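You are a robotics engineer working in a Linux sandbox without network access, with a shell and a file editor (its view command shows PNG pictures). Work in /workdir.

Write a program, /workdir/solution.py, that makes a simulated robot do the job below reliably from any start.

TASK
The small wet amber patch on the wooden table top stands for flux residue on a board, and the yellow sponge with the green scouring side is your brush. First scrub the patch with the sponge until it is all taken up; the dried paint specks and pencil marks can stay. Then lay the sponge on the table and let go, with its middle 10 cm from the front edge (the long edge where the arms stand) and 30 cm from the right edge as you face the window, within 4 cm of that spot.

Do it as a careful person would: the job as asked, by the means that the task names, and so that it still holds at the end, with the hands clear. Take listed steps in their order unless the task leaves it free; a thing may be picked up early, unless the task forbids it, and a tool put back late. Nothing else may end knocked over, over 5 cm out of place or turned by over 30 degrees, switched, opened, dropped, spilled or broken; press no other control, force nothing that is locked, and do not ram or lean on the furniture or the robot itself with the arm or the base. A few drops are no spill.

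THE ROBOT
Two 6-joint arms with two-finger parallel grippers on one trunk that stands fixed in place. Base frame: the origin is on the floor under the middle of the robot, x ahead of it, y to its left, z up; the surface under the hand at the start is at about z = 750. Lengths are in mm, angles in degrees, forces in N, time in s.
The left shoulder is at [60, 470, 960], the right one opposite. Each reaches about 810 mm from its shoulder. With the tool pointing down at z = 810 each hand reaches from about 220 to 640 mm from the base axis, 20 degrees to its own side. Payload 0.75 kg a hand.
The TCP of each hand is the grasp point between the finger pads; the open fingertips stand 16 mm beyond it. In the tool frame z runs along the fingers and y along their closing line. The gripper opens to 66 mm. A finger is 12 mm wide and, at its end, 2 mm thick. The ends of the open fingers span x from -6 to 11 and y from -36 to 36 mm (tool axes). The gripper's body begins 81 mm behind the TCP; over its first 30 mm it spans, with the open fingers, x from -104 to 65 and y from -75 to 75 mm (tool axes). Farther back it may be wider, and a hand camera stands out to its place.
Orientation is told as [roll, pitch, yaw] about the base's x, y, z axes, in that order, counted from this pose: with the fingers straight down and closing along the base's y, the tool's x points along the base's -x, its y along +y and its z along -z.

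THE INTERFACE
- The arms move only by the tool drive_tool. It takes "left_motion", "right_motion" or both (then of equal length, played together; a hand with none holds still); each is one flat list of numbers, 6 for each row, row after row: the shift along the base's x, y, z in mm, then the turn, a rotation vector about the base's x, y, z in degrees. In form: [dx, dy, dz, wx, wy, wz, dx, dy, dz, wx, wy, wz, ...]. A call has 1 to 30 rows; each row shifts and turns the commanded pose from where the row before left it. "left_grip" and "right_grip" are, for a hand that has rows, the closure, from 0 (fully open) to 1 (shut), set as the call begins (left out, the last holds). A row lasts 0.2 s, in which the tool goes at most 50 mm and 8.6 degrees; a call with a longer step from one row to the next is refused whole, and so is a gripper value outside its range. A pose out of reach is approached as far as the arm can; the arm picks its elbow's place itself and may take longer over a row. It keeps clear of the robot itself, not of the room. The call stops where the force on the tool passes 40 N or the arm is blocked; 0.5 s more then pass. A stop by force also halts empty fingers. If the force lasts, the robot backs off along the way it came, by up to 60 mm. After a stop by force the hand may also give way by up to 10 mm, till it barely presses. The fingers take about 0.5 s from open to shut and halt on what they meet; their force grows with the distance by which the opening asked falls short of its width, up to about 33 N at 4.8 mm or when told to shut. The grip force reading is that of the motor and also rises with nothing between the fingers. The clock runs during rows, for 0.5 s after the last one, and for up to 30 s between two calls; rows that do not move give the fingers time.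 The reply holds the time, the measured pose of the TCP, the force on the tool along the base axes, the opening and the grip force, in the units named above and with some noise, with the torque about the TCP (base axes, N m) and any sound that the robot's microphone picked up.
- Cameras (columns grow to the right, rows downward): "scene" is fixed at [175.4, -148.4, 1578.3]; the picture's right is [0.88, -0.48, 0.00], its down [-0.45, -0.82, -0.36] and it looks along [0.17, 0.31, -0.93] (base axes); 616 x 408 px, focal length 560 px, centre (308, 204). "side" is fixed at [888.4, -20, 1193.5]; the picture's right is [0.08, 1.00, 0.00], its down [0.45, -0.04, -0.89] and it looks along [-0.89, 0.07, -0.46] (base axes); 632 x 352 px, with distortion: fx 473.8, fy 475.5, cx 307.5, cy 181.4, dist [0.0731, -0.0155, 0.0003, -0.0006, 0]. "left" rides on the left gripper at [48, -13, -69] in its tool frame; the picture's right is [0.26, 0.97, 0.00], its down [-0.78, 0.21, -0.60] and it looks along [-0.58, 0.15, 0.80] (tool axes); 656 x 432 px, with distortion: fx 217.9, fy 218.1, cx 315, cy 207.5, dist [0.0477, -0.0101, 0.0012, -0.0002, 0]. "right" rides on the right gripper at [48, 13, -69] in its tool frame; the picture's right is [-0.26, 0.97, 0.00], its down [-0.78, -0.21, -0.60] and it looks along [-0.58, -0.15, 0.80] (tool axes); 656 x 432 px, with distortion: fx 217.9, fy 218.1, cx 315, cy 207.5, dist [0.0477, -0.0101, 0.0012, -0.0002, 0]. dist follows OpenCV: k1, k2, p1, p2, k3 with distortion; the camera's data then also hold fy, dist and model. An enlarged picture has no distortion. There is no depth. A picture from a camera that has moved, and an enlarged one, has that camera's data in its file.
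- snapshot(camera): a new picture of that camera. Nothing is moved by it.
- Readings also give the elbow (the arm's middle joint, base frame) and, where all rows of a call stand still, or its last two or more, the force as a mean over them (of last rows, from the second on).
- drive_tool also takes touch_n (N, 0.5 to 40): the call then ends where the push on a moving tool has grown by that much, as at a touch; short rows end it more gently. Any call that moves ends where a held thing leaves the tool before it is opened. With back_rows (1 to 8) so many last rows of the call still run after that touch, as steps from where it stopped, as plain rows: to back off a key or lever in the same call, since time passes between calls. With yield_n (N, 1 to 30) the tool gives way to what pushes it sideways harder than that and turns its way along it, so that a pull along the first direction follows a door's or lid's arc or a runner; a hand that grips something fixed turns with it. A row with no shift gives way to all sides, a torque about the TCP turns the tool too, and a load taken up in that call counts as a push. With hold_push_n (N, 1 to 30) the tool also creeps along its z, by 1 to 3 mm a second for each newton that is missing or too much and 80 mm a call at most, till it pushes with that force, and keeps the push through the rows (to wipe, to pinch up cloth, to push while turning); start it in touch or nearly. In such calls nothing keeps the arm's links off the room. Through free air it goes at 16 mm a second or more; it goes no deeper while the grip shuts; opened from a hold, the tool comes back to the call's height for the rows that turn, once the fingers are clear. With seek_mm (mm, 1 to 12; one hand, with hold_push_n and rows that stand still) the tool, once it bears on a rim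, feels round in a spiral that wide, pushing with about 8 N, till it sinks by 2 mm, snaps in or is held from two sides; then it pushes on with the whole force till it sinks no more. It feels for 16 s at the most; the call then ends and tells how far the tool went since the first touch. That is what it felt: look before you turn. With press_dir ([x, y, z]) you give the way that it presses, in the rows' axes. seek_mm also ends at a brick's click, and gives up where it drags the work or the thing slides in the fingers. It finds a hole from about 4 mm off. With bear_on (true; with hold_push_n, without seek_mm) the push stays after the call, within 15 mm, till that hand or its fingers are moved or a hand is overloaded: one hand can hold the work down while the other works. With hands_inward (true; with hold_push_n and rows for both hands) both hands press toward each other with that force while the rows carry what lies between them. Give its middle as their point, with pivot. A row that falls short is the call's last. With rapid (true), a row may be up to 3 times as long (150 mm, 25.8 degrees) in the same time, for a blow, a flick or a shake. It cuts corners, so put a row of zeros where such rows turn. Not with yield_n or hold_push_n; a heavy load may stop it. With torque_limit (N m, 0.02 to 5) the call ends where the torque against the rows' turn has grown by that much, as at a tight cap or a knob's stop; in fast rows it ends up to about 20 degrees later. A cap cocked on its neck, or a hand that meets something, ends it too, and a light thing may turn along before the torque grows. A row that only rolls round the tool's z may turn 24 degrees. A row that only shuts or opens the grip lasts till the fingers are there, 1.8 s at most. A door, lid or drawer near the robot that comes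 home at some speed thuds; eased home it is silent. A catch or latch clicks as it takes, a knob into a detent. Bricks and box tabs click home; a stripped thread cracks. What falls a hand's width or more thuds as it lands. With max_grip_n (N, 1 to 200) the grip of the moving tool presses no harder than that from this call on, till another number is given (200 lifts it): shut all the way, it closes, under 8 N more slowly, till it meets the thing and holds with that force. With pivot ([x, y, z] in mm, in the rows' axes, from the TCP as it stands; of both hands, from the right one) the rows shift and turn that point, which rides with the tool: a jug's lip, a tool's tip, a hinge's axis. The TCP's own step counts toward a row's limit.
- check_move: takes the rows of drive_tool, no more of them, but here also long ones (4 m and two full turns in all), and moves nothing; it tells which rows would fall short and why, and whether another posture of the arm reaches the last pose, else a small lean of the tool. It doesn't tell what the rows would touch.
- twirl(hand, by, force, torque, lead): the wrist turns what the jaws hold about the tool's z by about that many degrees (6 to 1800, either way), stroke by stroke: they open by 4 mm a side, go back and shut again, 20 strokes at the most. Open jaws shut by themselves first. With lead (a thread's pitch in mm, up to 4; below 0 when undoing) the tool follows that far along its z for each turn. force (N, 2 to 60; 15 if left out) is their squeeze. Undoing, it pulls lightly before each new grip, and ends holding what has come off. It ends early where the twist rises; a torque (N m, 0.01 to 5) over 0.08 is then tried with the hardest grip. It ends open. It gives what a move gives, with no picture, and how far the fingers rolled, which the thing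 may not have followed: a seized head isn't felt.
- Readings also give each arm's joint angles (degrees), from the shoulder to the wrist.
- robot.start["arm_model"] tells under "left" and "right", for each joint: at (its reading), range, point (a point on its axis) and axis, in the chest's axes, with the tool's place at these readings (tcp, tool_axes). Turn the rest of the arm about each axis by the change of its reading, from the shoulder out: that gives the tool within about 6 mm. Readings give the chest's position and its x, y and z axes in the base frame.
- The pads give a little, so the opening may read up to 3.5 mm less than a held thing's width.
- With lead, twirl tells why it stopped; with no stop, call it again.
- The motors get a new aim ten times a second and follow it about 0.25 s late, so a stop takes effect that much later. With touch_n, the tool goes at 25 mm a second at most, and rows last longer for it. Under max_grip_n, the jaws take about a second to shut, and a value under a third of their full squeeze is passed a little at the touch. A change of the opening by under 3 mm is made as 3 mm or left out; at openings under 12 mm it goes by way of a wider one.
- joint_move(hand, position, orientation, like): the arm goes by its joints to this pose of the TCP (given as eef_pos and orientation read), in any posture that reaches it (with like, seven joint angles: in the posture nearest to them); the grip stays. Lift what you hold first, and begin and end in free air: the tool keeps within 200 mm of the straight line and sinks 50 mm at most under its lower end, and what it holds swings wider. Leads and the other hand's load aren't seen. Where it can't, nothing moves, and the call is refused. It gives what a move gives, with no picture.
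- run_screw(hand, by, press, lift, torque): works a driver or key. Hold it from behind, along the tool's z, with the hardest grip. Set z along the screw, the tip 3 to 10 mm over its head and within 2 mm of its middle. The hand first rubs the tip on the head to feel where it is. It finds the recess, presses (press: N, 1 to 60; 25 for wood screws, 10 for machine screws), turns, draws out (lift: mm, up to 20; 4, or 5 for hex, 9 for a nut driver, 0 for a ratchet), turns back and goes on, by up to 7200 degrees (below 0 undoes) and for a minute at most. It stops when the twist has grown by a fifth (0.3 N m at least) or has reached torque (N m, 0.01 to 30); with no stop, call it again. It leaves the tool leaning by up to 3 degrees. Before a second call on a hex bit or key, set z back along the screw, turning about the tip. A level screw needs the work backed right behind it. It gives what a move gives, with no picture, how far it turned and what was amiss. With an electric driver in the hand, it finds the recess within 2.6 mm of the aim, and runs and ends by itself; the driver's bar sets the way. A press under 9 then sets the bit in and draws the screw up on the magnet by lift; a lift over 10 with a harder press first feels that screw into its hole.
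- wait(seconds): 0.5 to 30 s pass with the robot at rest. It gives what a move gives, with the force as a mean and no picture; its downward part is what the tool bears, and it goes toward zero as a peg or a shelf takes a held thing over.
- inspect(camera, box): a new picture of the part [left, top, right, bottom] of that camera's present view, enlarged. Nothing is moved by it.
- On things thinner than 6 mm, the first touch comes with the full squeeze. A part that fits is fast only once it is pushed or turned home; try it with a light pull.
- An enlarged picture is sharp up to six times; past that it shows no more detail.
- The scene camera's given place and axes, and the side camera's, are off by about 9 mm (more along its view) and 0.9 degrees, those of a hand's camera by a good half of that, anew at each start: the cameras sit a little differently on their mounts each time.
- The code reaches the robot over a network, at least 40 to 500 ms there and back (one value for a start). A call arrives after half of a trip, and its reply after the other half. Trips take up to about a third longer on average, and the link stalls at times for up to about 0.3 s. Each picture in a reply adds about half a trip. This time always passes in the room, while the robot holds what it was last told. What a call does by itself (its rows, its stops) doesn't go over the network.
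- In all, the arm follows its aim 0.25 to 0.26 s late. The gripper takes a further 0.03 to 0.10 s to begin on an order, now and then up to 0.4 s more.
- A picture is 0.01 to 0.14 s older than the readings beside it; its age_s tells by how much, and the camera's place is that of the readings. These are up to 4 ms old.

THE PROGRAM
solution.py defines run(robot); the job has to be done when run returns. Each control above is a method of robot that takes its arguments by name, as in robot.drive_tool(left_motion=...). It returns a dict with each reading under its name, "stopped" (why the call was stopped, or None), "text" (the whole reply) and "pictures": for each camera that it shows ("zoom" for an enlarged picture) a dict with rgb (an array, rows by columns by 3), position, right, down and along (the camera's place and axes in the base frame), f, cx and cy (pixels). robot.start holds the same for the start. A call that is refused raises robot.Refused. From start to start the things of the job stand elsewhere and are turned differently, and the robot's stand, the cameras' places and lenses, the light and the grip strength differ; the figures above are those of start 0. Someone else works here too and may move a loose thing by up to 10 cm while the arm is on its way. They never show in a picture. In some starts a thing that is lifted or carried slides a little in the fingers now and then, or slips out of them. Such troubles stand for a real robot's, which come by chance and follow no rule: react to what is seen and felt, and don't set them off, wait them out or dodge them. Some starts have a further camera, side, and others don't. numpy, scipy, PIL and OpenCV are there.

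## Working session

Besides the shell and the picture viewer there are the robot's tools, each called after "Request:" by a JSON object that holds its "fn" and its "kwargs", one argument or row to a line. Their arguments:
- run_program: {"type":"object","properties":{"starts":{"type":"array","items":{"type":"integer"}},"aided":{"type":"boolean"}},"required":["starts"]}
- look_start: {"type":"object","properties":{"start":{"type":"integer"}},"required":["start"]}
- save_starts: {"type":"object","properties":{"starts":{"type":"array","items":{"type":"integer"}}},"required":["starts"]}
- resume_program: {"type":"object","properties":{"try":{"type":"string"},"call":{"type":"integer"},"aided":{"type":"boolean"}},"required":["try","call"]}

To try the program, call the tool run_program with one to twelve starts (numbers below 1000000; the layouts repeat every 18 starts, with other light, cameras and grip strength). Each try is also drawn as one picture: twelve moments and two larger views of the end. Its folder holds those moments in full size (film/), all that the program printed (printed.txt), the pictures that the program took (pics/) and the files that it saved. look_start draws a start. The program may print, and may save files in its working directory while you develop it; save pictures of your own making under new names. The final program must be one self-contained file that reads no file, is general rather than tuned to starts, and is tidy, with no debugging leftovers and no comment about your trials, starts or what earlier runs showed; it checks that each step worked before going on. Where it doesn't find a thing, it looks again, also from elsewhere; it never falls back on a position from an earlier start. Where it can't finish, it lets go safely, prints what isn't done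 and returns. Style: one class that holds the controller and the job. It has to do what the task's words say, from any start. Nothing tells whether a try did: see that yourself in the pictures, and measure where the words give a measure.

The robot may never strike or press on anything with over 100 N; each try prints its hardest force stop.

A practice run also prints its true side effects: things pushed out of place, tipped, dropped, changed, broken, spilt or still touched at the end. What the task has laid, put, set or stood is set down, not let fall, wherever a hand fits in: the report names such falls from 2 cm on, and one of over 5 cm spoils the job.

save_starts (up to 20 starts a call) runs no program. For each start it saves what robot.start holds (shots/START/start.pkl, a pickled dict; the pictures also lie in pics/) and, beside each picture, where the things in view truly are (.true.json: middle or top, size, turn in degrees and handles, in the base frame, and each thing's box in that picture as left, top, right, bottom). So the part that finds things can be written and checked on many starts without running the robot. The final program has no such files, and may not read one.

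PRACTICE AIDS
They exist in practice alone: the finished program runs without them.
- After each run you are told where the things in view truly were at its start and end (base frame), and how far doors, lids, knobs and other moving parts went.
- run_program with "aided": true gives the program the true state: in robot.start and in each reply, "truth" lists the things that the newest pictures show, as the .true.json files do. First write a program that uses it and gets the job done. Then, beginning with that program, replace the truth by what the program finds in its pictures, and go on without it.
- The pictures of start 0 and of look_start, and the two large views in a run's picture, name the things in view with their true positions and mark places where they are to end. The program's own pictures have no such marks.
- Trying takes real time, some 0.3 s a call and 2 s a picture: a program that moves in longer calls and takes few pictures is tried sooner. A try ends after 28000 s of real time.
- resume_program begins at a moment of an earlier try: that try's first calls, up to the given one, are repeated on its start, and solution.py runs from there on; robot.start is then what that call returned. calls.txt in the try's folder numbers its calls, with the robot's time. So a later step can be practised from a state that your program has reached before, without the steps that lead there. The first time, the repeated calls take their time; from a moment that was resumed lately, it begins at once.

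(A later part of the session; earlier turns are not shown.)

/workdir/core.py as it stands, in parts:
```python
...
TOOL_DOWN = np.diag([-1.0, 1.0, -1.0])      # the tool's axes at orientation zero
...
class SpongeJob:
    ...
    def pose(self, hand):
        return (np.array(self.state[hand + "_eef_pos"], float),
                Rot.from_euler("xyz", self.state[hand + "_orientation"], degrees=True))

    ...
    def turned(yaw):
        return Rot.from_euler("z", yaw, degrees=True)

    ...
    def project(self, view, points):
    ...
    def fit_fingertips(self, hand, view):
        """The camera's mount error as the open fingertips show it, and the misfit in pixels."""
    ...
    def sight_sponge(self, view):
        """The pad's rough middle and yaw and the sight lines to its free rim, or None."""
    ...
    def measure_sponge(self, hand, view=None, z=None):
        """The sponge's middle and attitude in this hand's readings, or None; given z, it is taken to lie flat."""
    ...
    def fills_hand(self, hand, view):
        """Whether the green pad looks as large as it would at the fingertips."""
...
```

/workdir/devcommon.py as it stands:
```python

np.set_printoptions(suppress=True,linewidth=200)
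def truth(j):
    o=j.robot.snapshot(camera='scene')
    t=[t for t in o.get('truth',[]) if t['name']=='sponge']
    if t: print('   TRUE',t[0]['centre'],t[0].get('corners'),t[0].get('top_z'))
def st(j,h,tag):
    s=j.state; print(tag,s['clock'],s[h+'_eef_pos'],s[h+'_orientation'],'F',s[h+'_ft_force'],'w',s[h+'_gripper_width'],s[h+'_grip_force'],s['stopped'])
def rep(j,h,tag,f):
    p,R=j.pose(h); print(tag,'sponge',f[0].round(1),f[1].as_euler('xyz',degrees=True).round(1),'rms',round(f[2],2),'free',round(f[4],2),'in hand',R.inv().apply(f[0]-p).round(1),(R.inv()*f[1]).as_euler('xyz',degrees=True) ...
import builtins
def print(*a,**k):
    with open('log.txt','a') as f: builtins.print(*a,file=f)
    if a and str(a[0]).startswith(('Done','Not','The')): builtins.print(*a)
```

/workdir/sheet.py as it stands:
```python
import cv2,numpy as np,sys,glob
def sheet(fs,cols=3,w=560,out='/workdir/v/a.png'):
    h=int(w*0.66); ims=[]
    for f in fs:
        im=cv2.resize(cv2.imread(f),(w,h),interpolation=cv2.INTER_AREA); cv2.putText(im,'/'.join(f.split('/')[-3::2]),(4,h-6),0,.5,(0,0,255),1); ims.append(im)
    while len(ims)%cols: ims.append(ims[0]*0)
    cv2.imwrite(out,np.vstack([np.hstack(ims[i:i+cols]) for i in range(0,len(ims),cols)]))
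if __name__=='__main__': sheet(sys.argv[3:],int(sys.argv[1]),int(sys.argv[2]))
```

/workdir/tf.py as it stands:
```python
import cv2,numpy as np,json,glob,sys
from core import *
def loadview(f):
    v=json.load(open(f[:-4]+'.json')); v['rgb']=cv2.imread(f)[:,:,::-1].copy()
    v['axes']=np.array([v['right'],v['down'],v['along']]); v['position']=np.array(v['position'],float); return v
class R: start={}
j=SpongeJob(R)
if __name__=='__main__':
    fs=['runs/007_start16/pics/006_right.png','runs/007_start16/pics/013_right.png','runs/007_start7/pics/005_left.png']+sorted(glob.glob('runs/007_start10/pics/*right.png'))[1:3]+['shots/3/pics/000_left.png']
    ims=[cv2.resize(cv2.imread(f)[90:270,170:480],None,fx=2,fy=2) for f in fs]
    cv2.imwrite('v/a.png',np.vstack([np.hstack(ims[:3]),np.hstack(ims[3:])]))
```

View /workdir/runs/031_start90012/film.png

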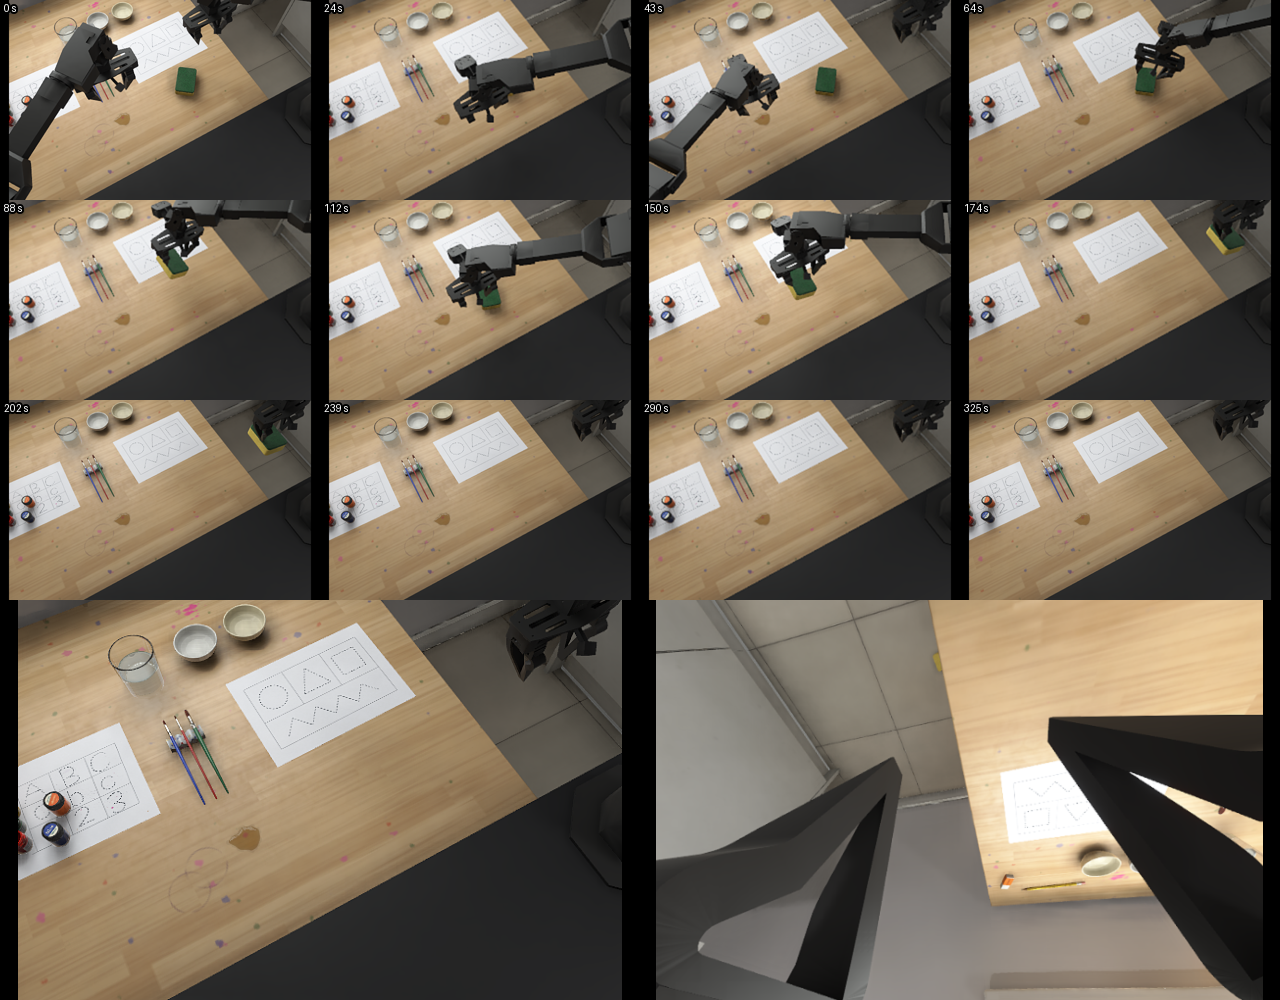

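```bash
cd /workdir && ls runs/031_start90012/pics/*.png | xargs -n1 basename | tr '\n' ' '; echo; grep -v drive_tool runs/031_start90012/calls.txt | tr '\n' ';' | cut -c1-1500; python3 verify.py runs/031_start*
```

```text
000_left.png 000_right.png 000_scene.png 000_side.png 005_left.png 010_right.png 014_right.png 017_right.png 021_right.png 025_right.png 028_scene.png 030_left.png 033_left.png 037_scene.png 039_right.png 045_right.png 047_right.png 051_right.png 059_right.png 063_right.png 067_right.png 069_right.png 084_right.png 090_right.png 092_right.png 095_right.png 102_right.png 106_right.png 109_right.png 111_right.png 114_scene.png 117_right.png 119_right.png 122_scene.png 124_right.png 126_right.png 129_scene.png 131_right.png 133_right.png 135_scene.png 137_right.png 139_right.png 141_scene.png 143_right.png 145_right.png 147_scene.png 149_right.png 151_right.png 153_scene.png 155_right.png 157_right.png 159_scene.png 161_right.png 163_right.png 165_scene.png 167_right.png 169_right.png 171_scene.png 172_side.png 174_left.png 176_left.png 178_left.png 181_left.png 184_right.png 186_right.png 189_right.png 191_right.png 193_scene.png 194_side.png 196_left.png 199_right.png 202_scene.png 203_side.png 205_left.png 207_left.png 209_left.png 211_left.png 215_right.png 217_right.png 219_right.png 221_right.png 
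4 6.8 s snapshot;8 14.9 s snapshot;11 19.4 s snapshot;14 24.1 s snapshot;17 28.8 s snapshot;20 33.2 s snapshot;22 37.0 s snapshot;24 41.2 s snapshot;26 43.7 s snapshot;29 49.6 s snapshot;31 52.9 s snapshot;32 53.6 s check_move;33 54.1 s check_move;36 59.2 s snapshot;38 61.7 s snapshot;41 66.3 s snapshot;47 77.9 s snapshot;50 83.1 s snapshot;53 88.4 s snapshot;55 90.9 s snapshot;66 114.1 s snapshot;67 114.9 s check_move;68 115.4 s check_move;71 120.3 s snapshot;73 122.8 s snapshot;75 125.8 s snapshot;81 137.2 s snapshot;84 142.6 s snapshot;87 147.3 s snapshot;89 149.9 s snapshot;91 153.9 s snapshot;94 159.0 s snapshot;96 161.6 s snapshot;98 164.8 s snapshot;100 168.2 s snapshot;102 170.8 s snapshot;104 174.1 s snapshot;106 177.4 s snapshot;108 180.0 s snapshot;110 183.3 s snapshot;112 186.8 s snapshot;114 189.4 s snapshot;116 192.6 s snapshot;118 195.9 s snapshot;120 198.5 s snapshot;122 201.7 s snapshot;124 205.1 s snapshot;126 207.7 s snapshot;128 210.9 s snapshot;130 214.2 s snapshot;132 216.9 s snapshot;134 220.2 s snapshot;136 223.7 s snapshot;138 226.3 s snapshot;140 229.5 s snapshot;142 232.8 s snapshot;144 235.3 s snapshot;146 238.5 s snapshot;147 239.2 s snapshot;149 243.3 s snapshot;151 246.5 s snapshot;153 249.4 s snapshot;155 252.8 s snapshot;158 260.0 s snapshot;160 263.2 s snapshot;162 266.2 s snapshot;164 269.5 s snapshot;166 273.3 s snapshot;167 274.1 s snapshot;169 278.3 s snapshot;172 286.0 s snapshot;174 290.5 s snapshot;175 291.3 s snapshot;177 295.2 s snap
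90009 layout 9 goal [340 -70] end [336. -74.] miss 6 
90010 layout 10 goal [ 340 -120] end [ 350. -113.] miss 13 
90011 layout 11 goal [290 -70] end [276. -73.] miss 15 
90012 layout 12 goal [ 290 -120] end None miss None 
90013 layout 13 goal [ 340 -120] end [ 328. -119.] miss 12 
90014 layout 14 goal [290 -70] end [288. -67.] miss 4 
90015 layout 15 goal [290 -70] end [296. -65.] miss 7 
90016 layout 16 goal [240 -20] end [245. -19.] miss 5 
90017 layout 17 goal [290 -70] end [293. -68.] miss 4 
```

```bash
cd /workdir && d=runs/031_start90012/pics; python3 sheet.py 4 390 $d/047_right.png $d/051_right.png $d/059_right.png $d/063_right.png $d/067_right.png $d/069_right.png $d/084_right.png $d/095_right.png $d/102_right.png $d/106_right.png $d/109_right.png $d/117_right.png; cat $d/059_right.json | head -c 600
```

```text
{"position": [366.3, -147.0, 859.2], "right": [0.8257, 0.5641, 0.0111], "down": [0.4621, -0.6875, 0.5602], "along": [0.3236, -0.4575, -0.8283], "f": 217.9, "cx": 315.0, "cy": 207.5, "fy": 218.1, "dist": [0.0477, -0.0101, 0.0012, -0.0002, 0], "model": "radial", "age_s": 0.037}
```

View /workdir/v/a.png

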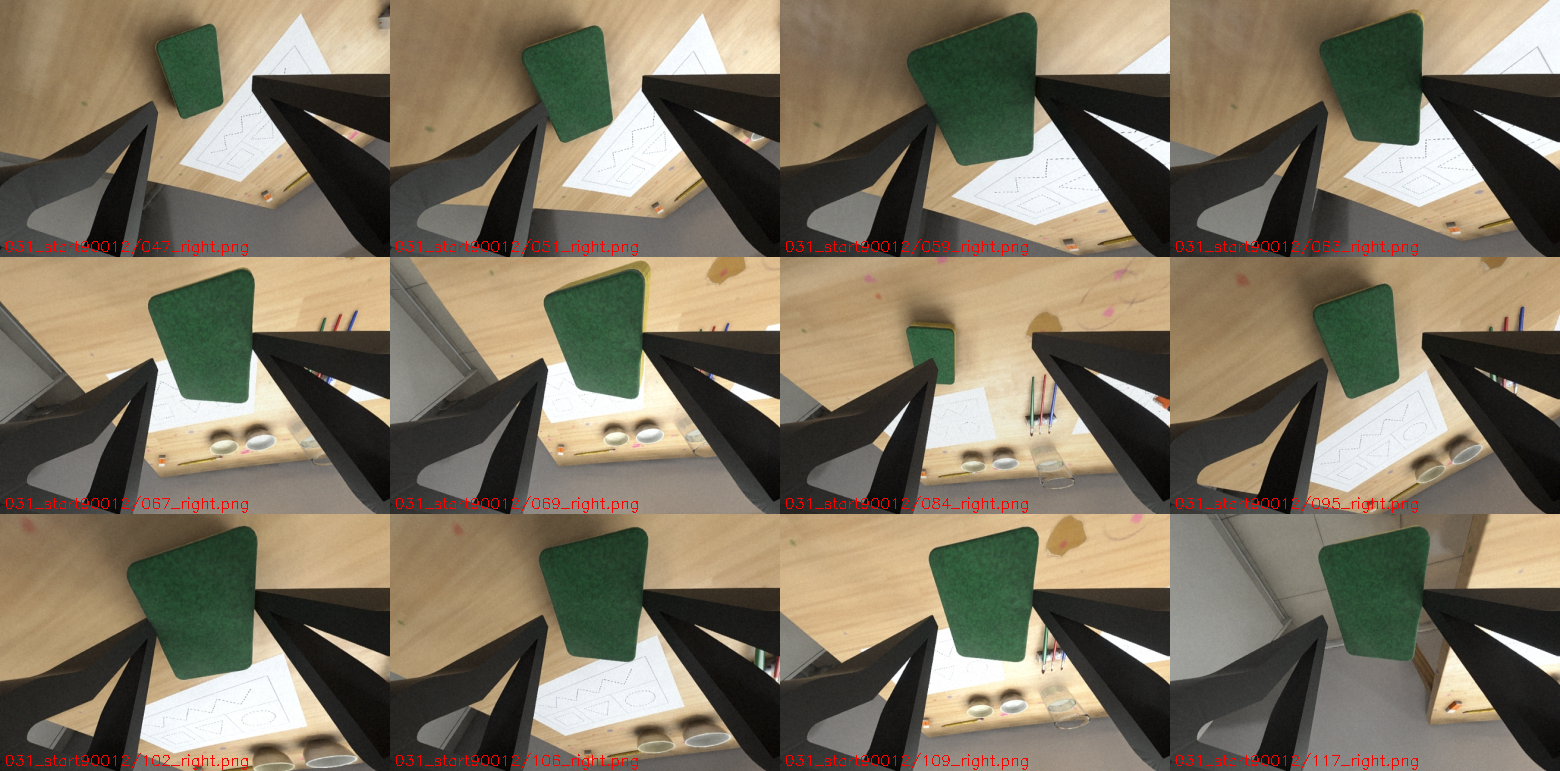

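```bash
cd /workdir && cat > tq.py <<'E'
from tm import *
import core
exec(open('devcommon.py').read().split('import builtins')[0])
def job(f,err=None):
    v=loadview(f); hand='left' if 'left' in f else 'right'
    tool=v['axes'].T@MOUNT[hand][1]; place=v['position']-tool@MOUNT[hand][0]
    k=SpongeJob(R); k.state={'clock':f[-13:-4],hand+'_eef_pos':place,hand+'_orientation':Rot.from_matrix(tool@TOOL_DOWN).as_euler('xyz',degrees=True)}
    if err is not None:
        v['position']=v['position']+tool@err[:3]; v['axes']=k.turned(err[3]).as_matrix()@v['axes']
    return k,hand,v
def calib(d,hand):
    out=[]
    for f in sorted(glob.glob(d+'/pics/*_%s.png'%hand))[1:6]:
        k,h,v=job(f); out.append(k.fit_fingertips(h,v))
    return min(out,key=lambda x:x[1])[0]
if __name__=='__main__':
    d='runs/031_start90012'; err=calib(d,'right'); ims=[]
    for n in ('051','059','063','067','102','106'):
        k,h,v=job(d+'/pics/%s_right.png'%n,err); print(k.pose(h)[0].round()); k.measure_sponge(h,v); k.fills_hand(h,v)
        s=k.sight_sponge(v); im=cv2.resize(np.clip(v['rgb'][:,:,::-1]*1.6,0,255).astype(np.uint8),None,fx=2,fy=2,interpolation=cv2.INTER_CUBIC)
        if s:
            px=k.project(v,v['position']+np.c_[s[2],np.ones(len(s[2]))]@v['axes']*100)
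            for p in px: cv2.circle(im,tuple((p*2+.5).round().astype(int).tolist()),1,(0,0,255),-1)
        ims.append(im[0:590,390:920])
    cv2.imwrite('v/a.png',np.vstack([np.hstack(ims[:3]),np.hstack(ims[3:])]))
E
python3 tq.py
```

```text
  fingertips right [ -5.6 -12.1   3.2   0.4] 3.48
  fingertips right [  8.7   1.2 -22.2   6.3] 7.49
  fingertips right [ -5.8 -11.9   3.3   0.6] 3.81
  fingertips right [ -5.6 -11.9   3.5   0.5] 3.65
  fingertips right [ -5.8 -12.    3.2   0.5] 3.49
[ 378. -199.  830.]
   right 051_right sponge [ 384.7 -199.8  767.8] [  1.1   2.3 -40.1] rms 0.18 in hand [  7.8 -16.5 -60. ] [-17.4   0.1   0.1]
fills 0.5281906606593962
[ 393. -185.  788.]
   right 059_right sponge [ 397.2 -189.4  767. ] [  3.4   1.6 -39.5] rms 0.58 in hand [  6.9  -0.8 -20.5] [ 2.1 -0.8  1.3]
fills 1.2099877889595352
[ 393. -185.  820.]
   right 063_right sponge [ 401.6 -182.3  782.5] [ 24.2   3.6 -39.5] rms 0.77 in hand [  6.3   7.5 -37.8] [23.2  1.4  1.2]
fills 0.7626426375847404
[ 409. -167.  911.]
   right 067_right no sighting
fills 0.7922859909890942
[ 370. -106.  788.]
   right 102_right sponge [ 375.2 -108.4  766.8] [  3.2   1.7 -18.6] rms 0.52 in hand [  6.6  -1.3 -20.8] [ 1.2 -1.   0.4]
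fills 1.2160512021558803
[ 370. -105.  821.]
   right 106_right sponge [376.3 -99.9 784.6] [ 21.3   2.7 -22.5] rms 0.66 in hand [  5.9   5.6 -36.7] [19.9  0.2 -3.5]
fills 0.8104762305781296
```

View /workdir/v/a.png

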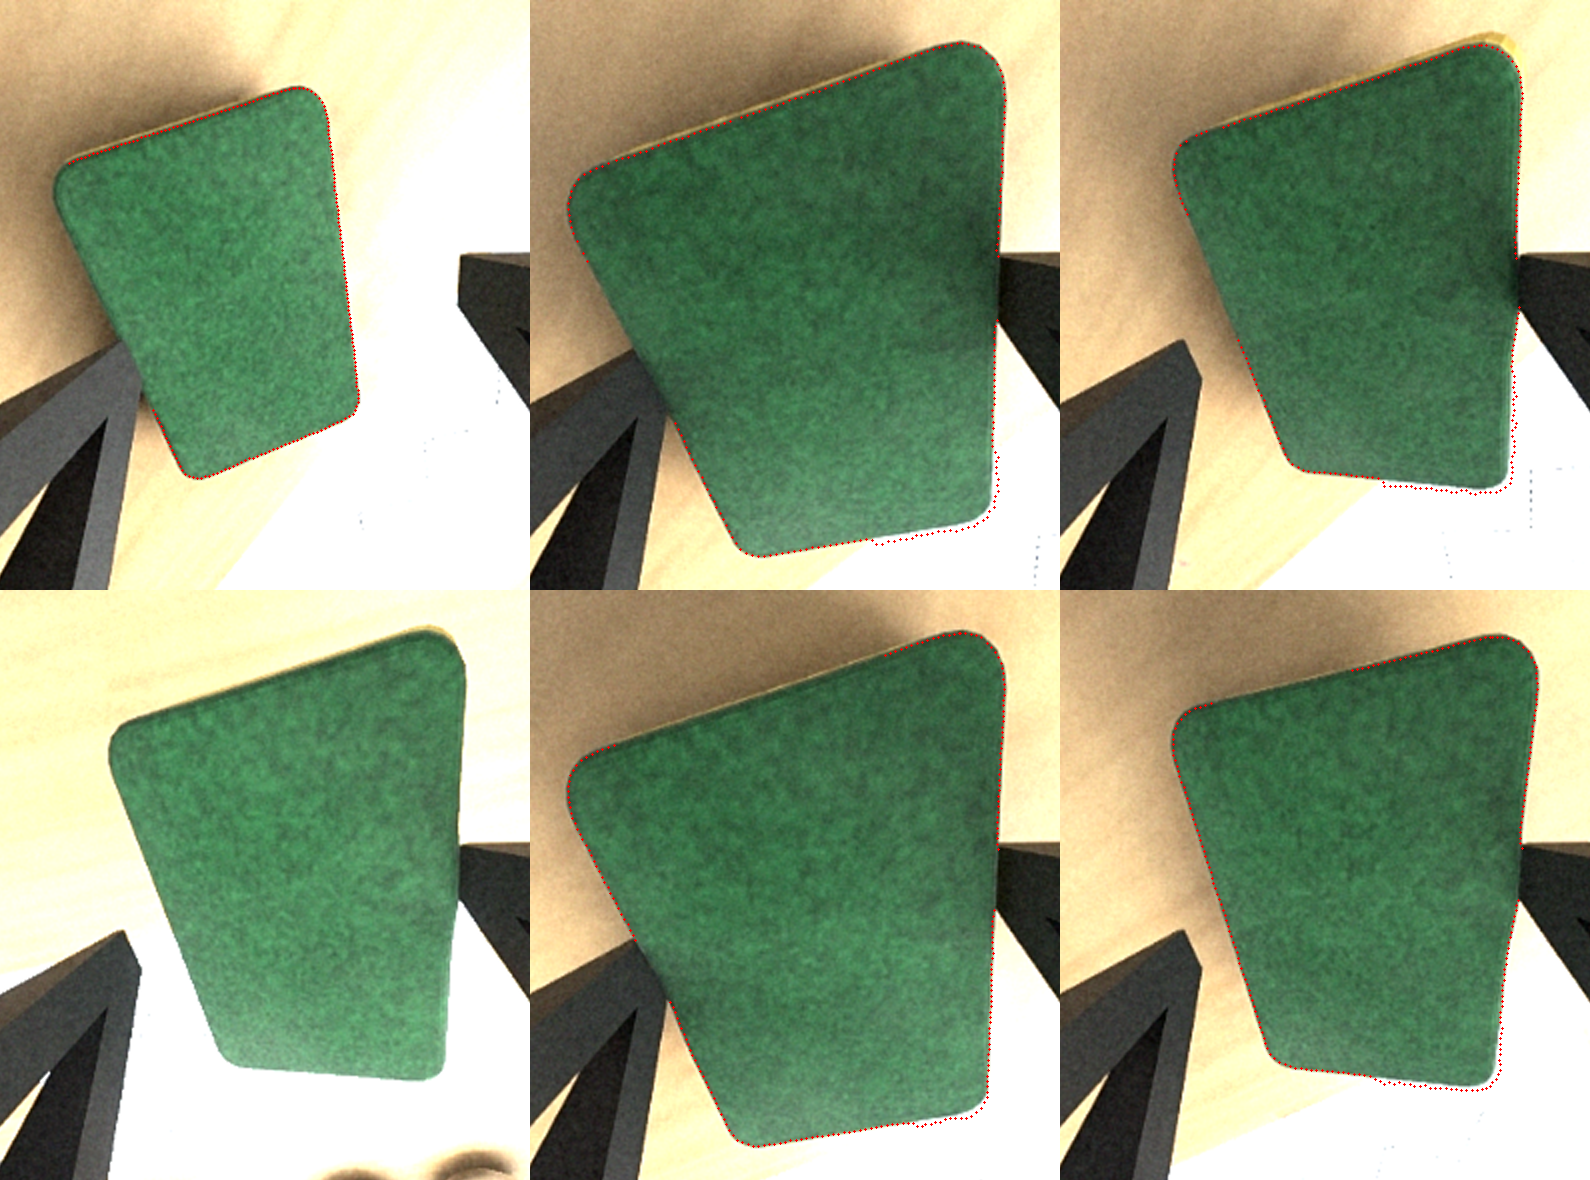

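```bash
cd /workdir && cat > tr.py <<'E'
from tq import *
def show(fs):
    ims=[]
    for f in fs:
        k,h,v=job(f); rims=[]; o=k.off_silhouette
        def spy(view,solid,sl): rims.append(sl); return o(view,solid,sl)
        k.off_silhouette=spy; k.fit_fingertips(h,v)
        im=cv2.resize(v['rgb'][:,:,::-1],None,fx=2.5,fy=2.5,interpolation=cv2.INTER_CUBIC)
        for sl in rims[:2]:
            for p in k.project(v,v['position']+np.c_[sl,np.ones(len(sl))]@v['axes']*100): cv2.circle(im,tuple((p*2.5+.75).round().astype(int).tolist()),1,(0,0,255),-1)
        ims.append(im[220:640,480:1220])
    if len(ims)%2: ims.append(ims[0]*0)
    cv2.imwrite('v/a.png',np.vstack([np.hstack(ims[i:i+2]) for i in range(0,len(ims),2)]))
if __name__=='__main__': show(sys.argv[1:])
E
d=runs/031_start90012/pics; python3 tr.py $d/010_right.png $d/014_right.png $d/017_right.png $d/005_left.png; python3 - <<'E'
import cv2
im=cv2.imread('/workdir/runs/031_start90012/pics/010_right.png')[:,:,::-1]
print(im[195,225:275:4].tolist()); print(im[140,420:470:6].tolist())
E
```

```text
  fingertips right [ -5.6 -12.1   3.2   0.4] 3.48
  fingertips right [  8.7   1.2 -22.2   6.3] 7.49
  fingertips right [ -5.8 -11.9   3.3   0.6] 3.81
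  fingertips left [-3.8  5.   2.5  0.4] 0.11
[[46, 38, 35], [43, 36, 35], [44, 43, 38], [44, 40, 34], [45, 43, 36], [48, 42, 37], [45, 40, 36], [47, 46, 39], [50, 45, 40], [48, 46, 39], [109, 96, 79], [116, 97, 74], [101, 83, 59]]
[[212, 190, 147], [43, 38, 31], [43, 40, 34], [39, 35, 31], [39, 35, 30], [44, 40, 38], [35, 33, 27], [34, 32, 28], [36, 36, 30]]
```

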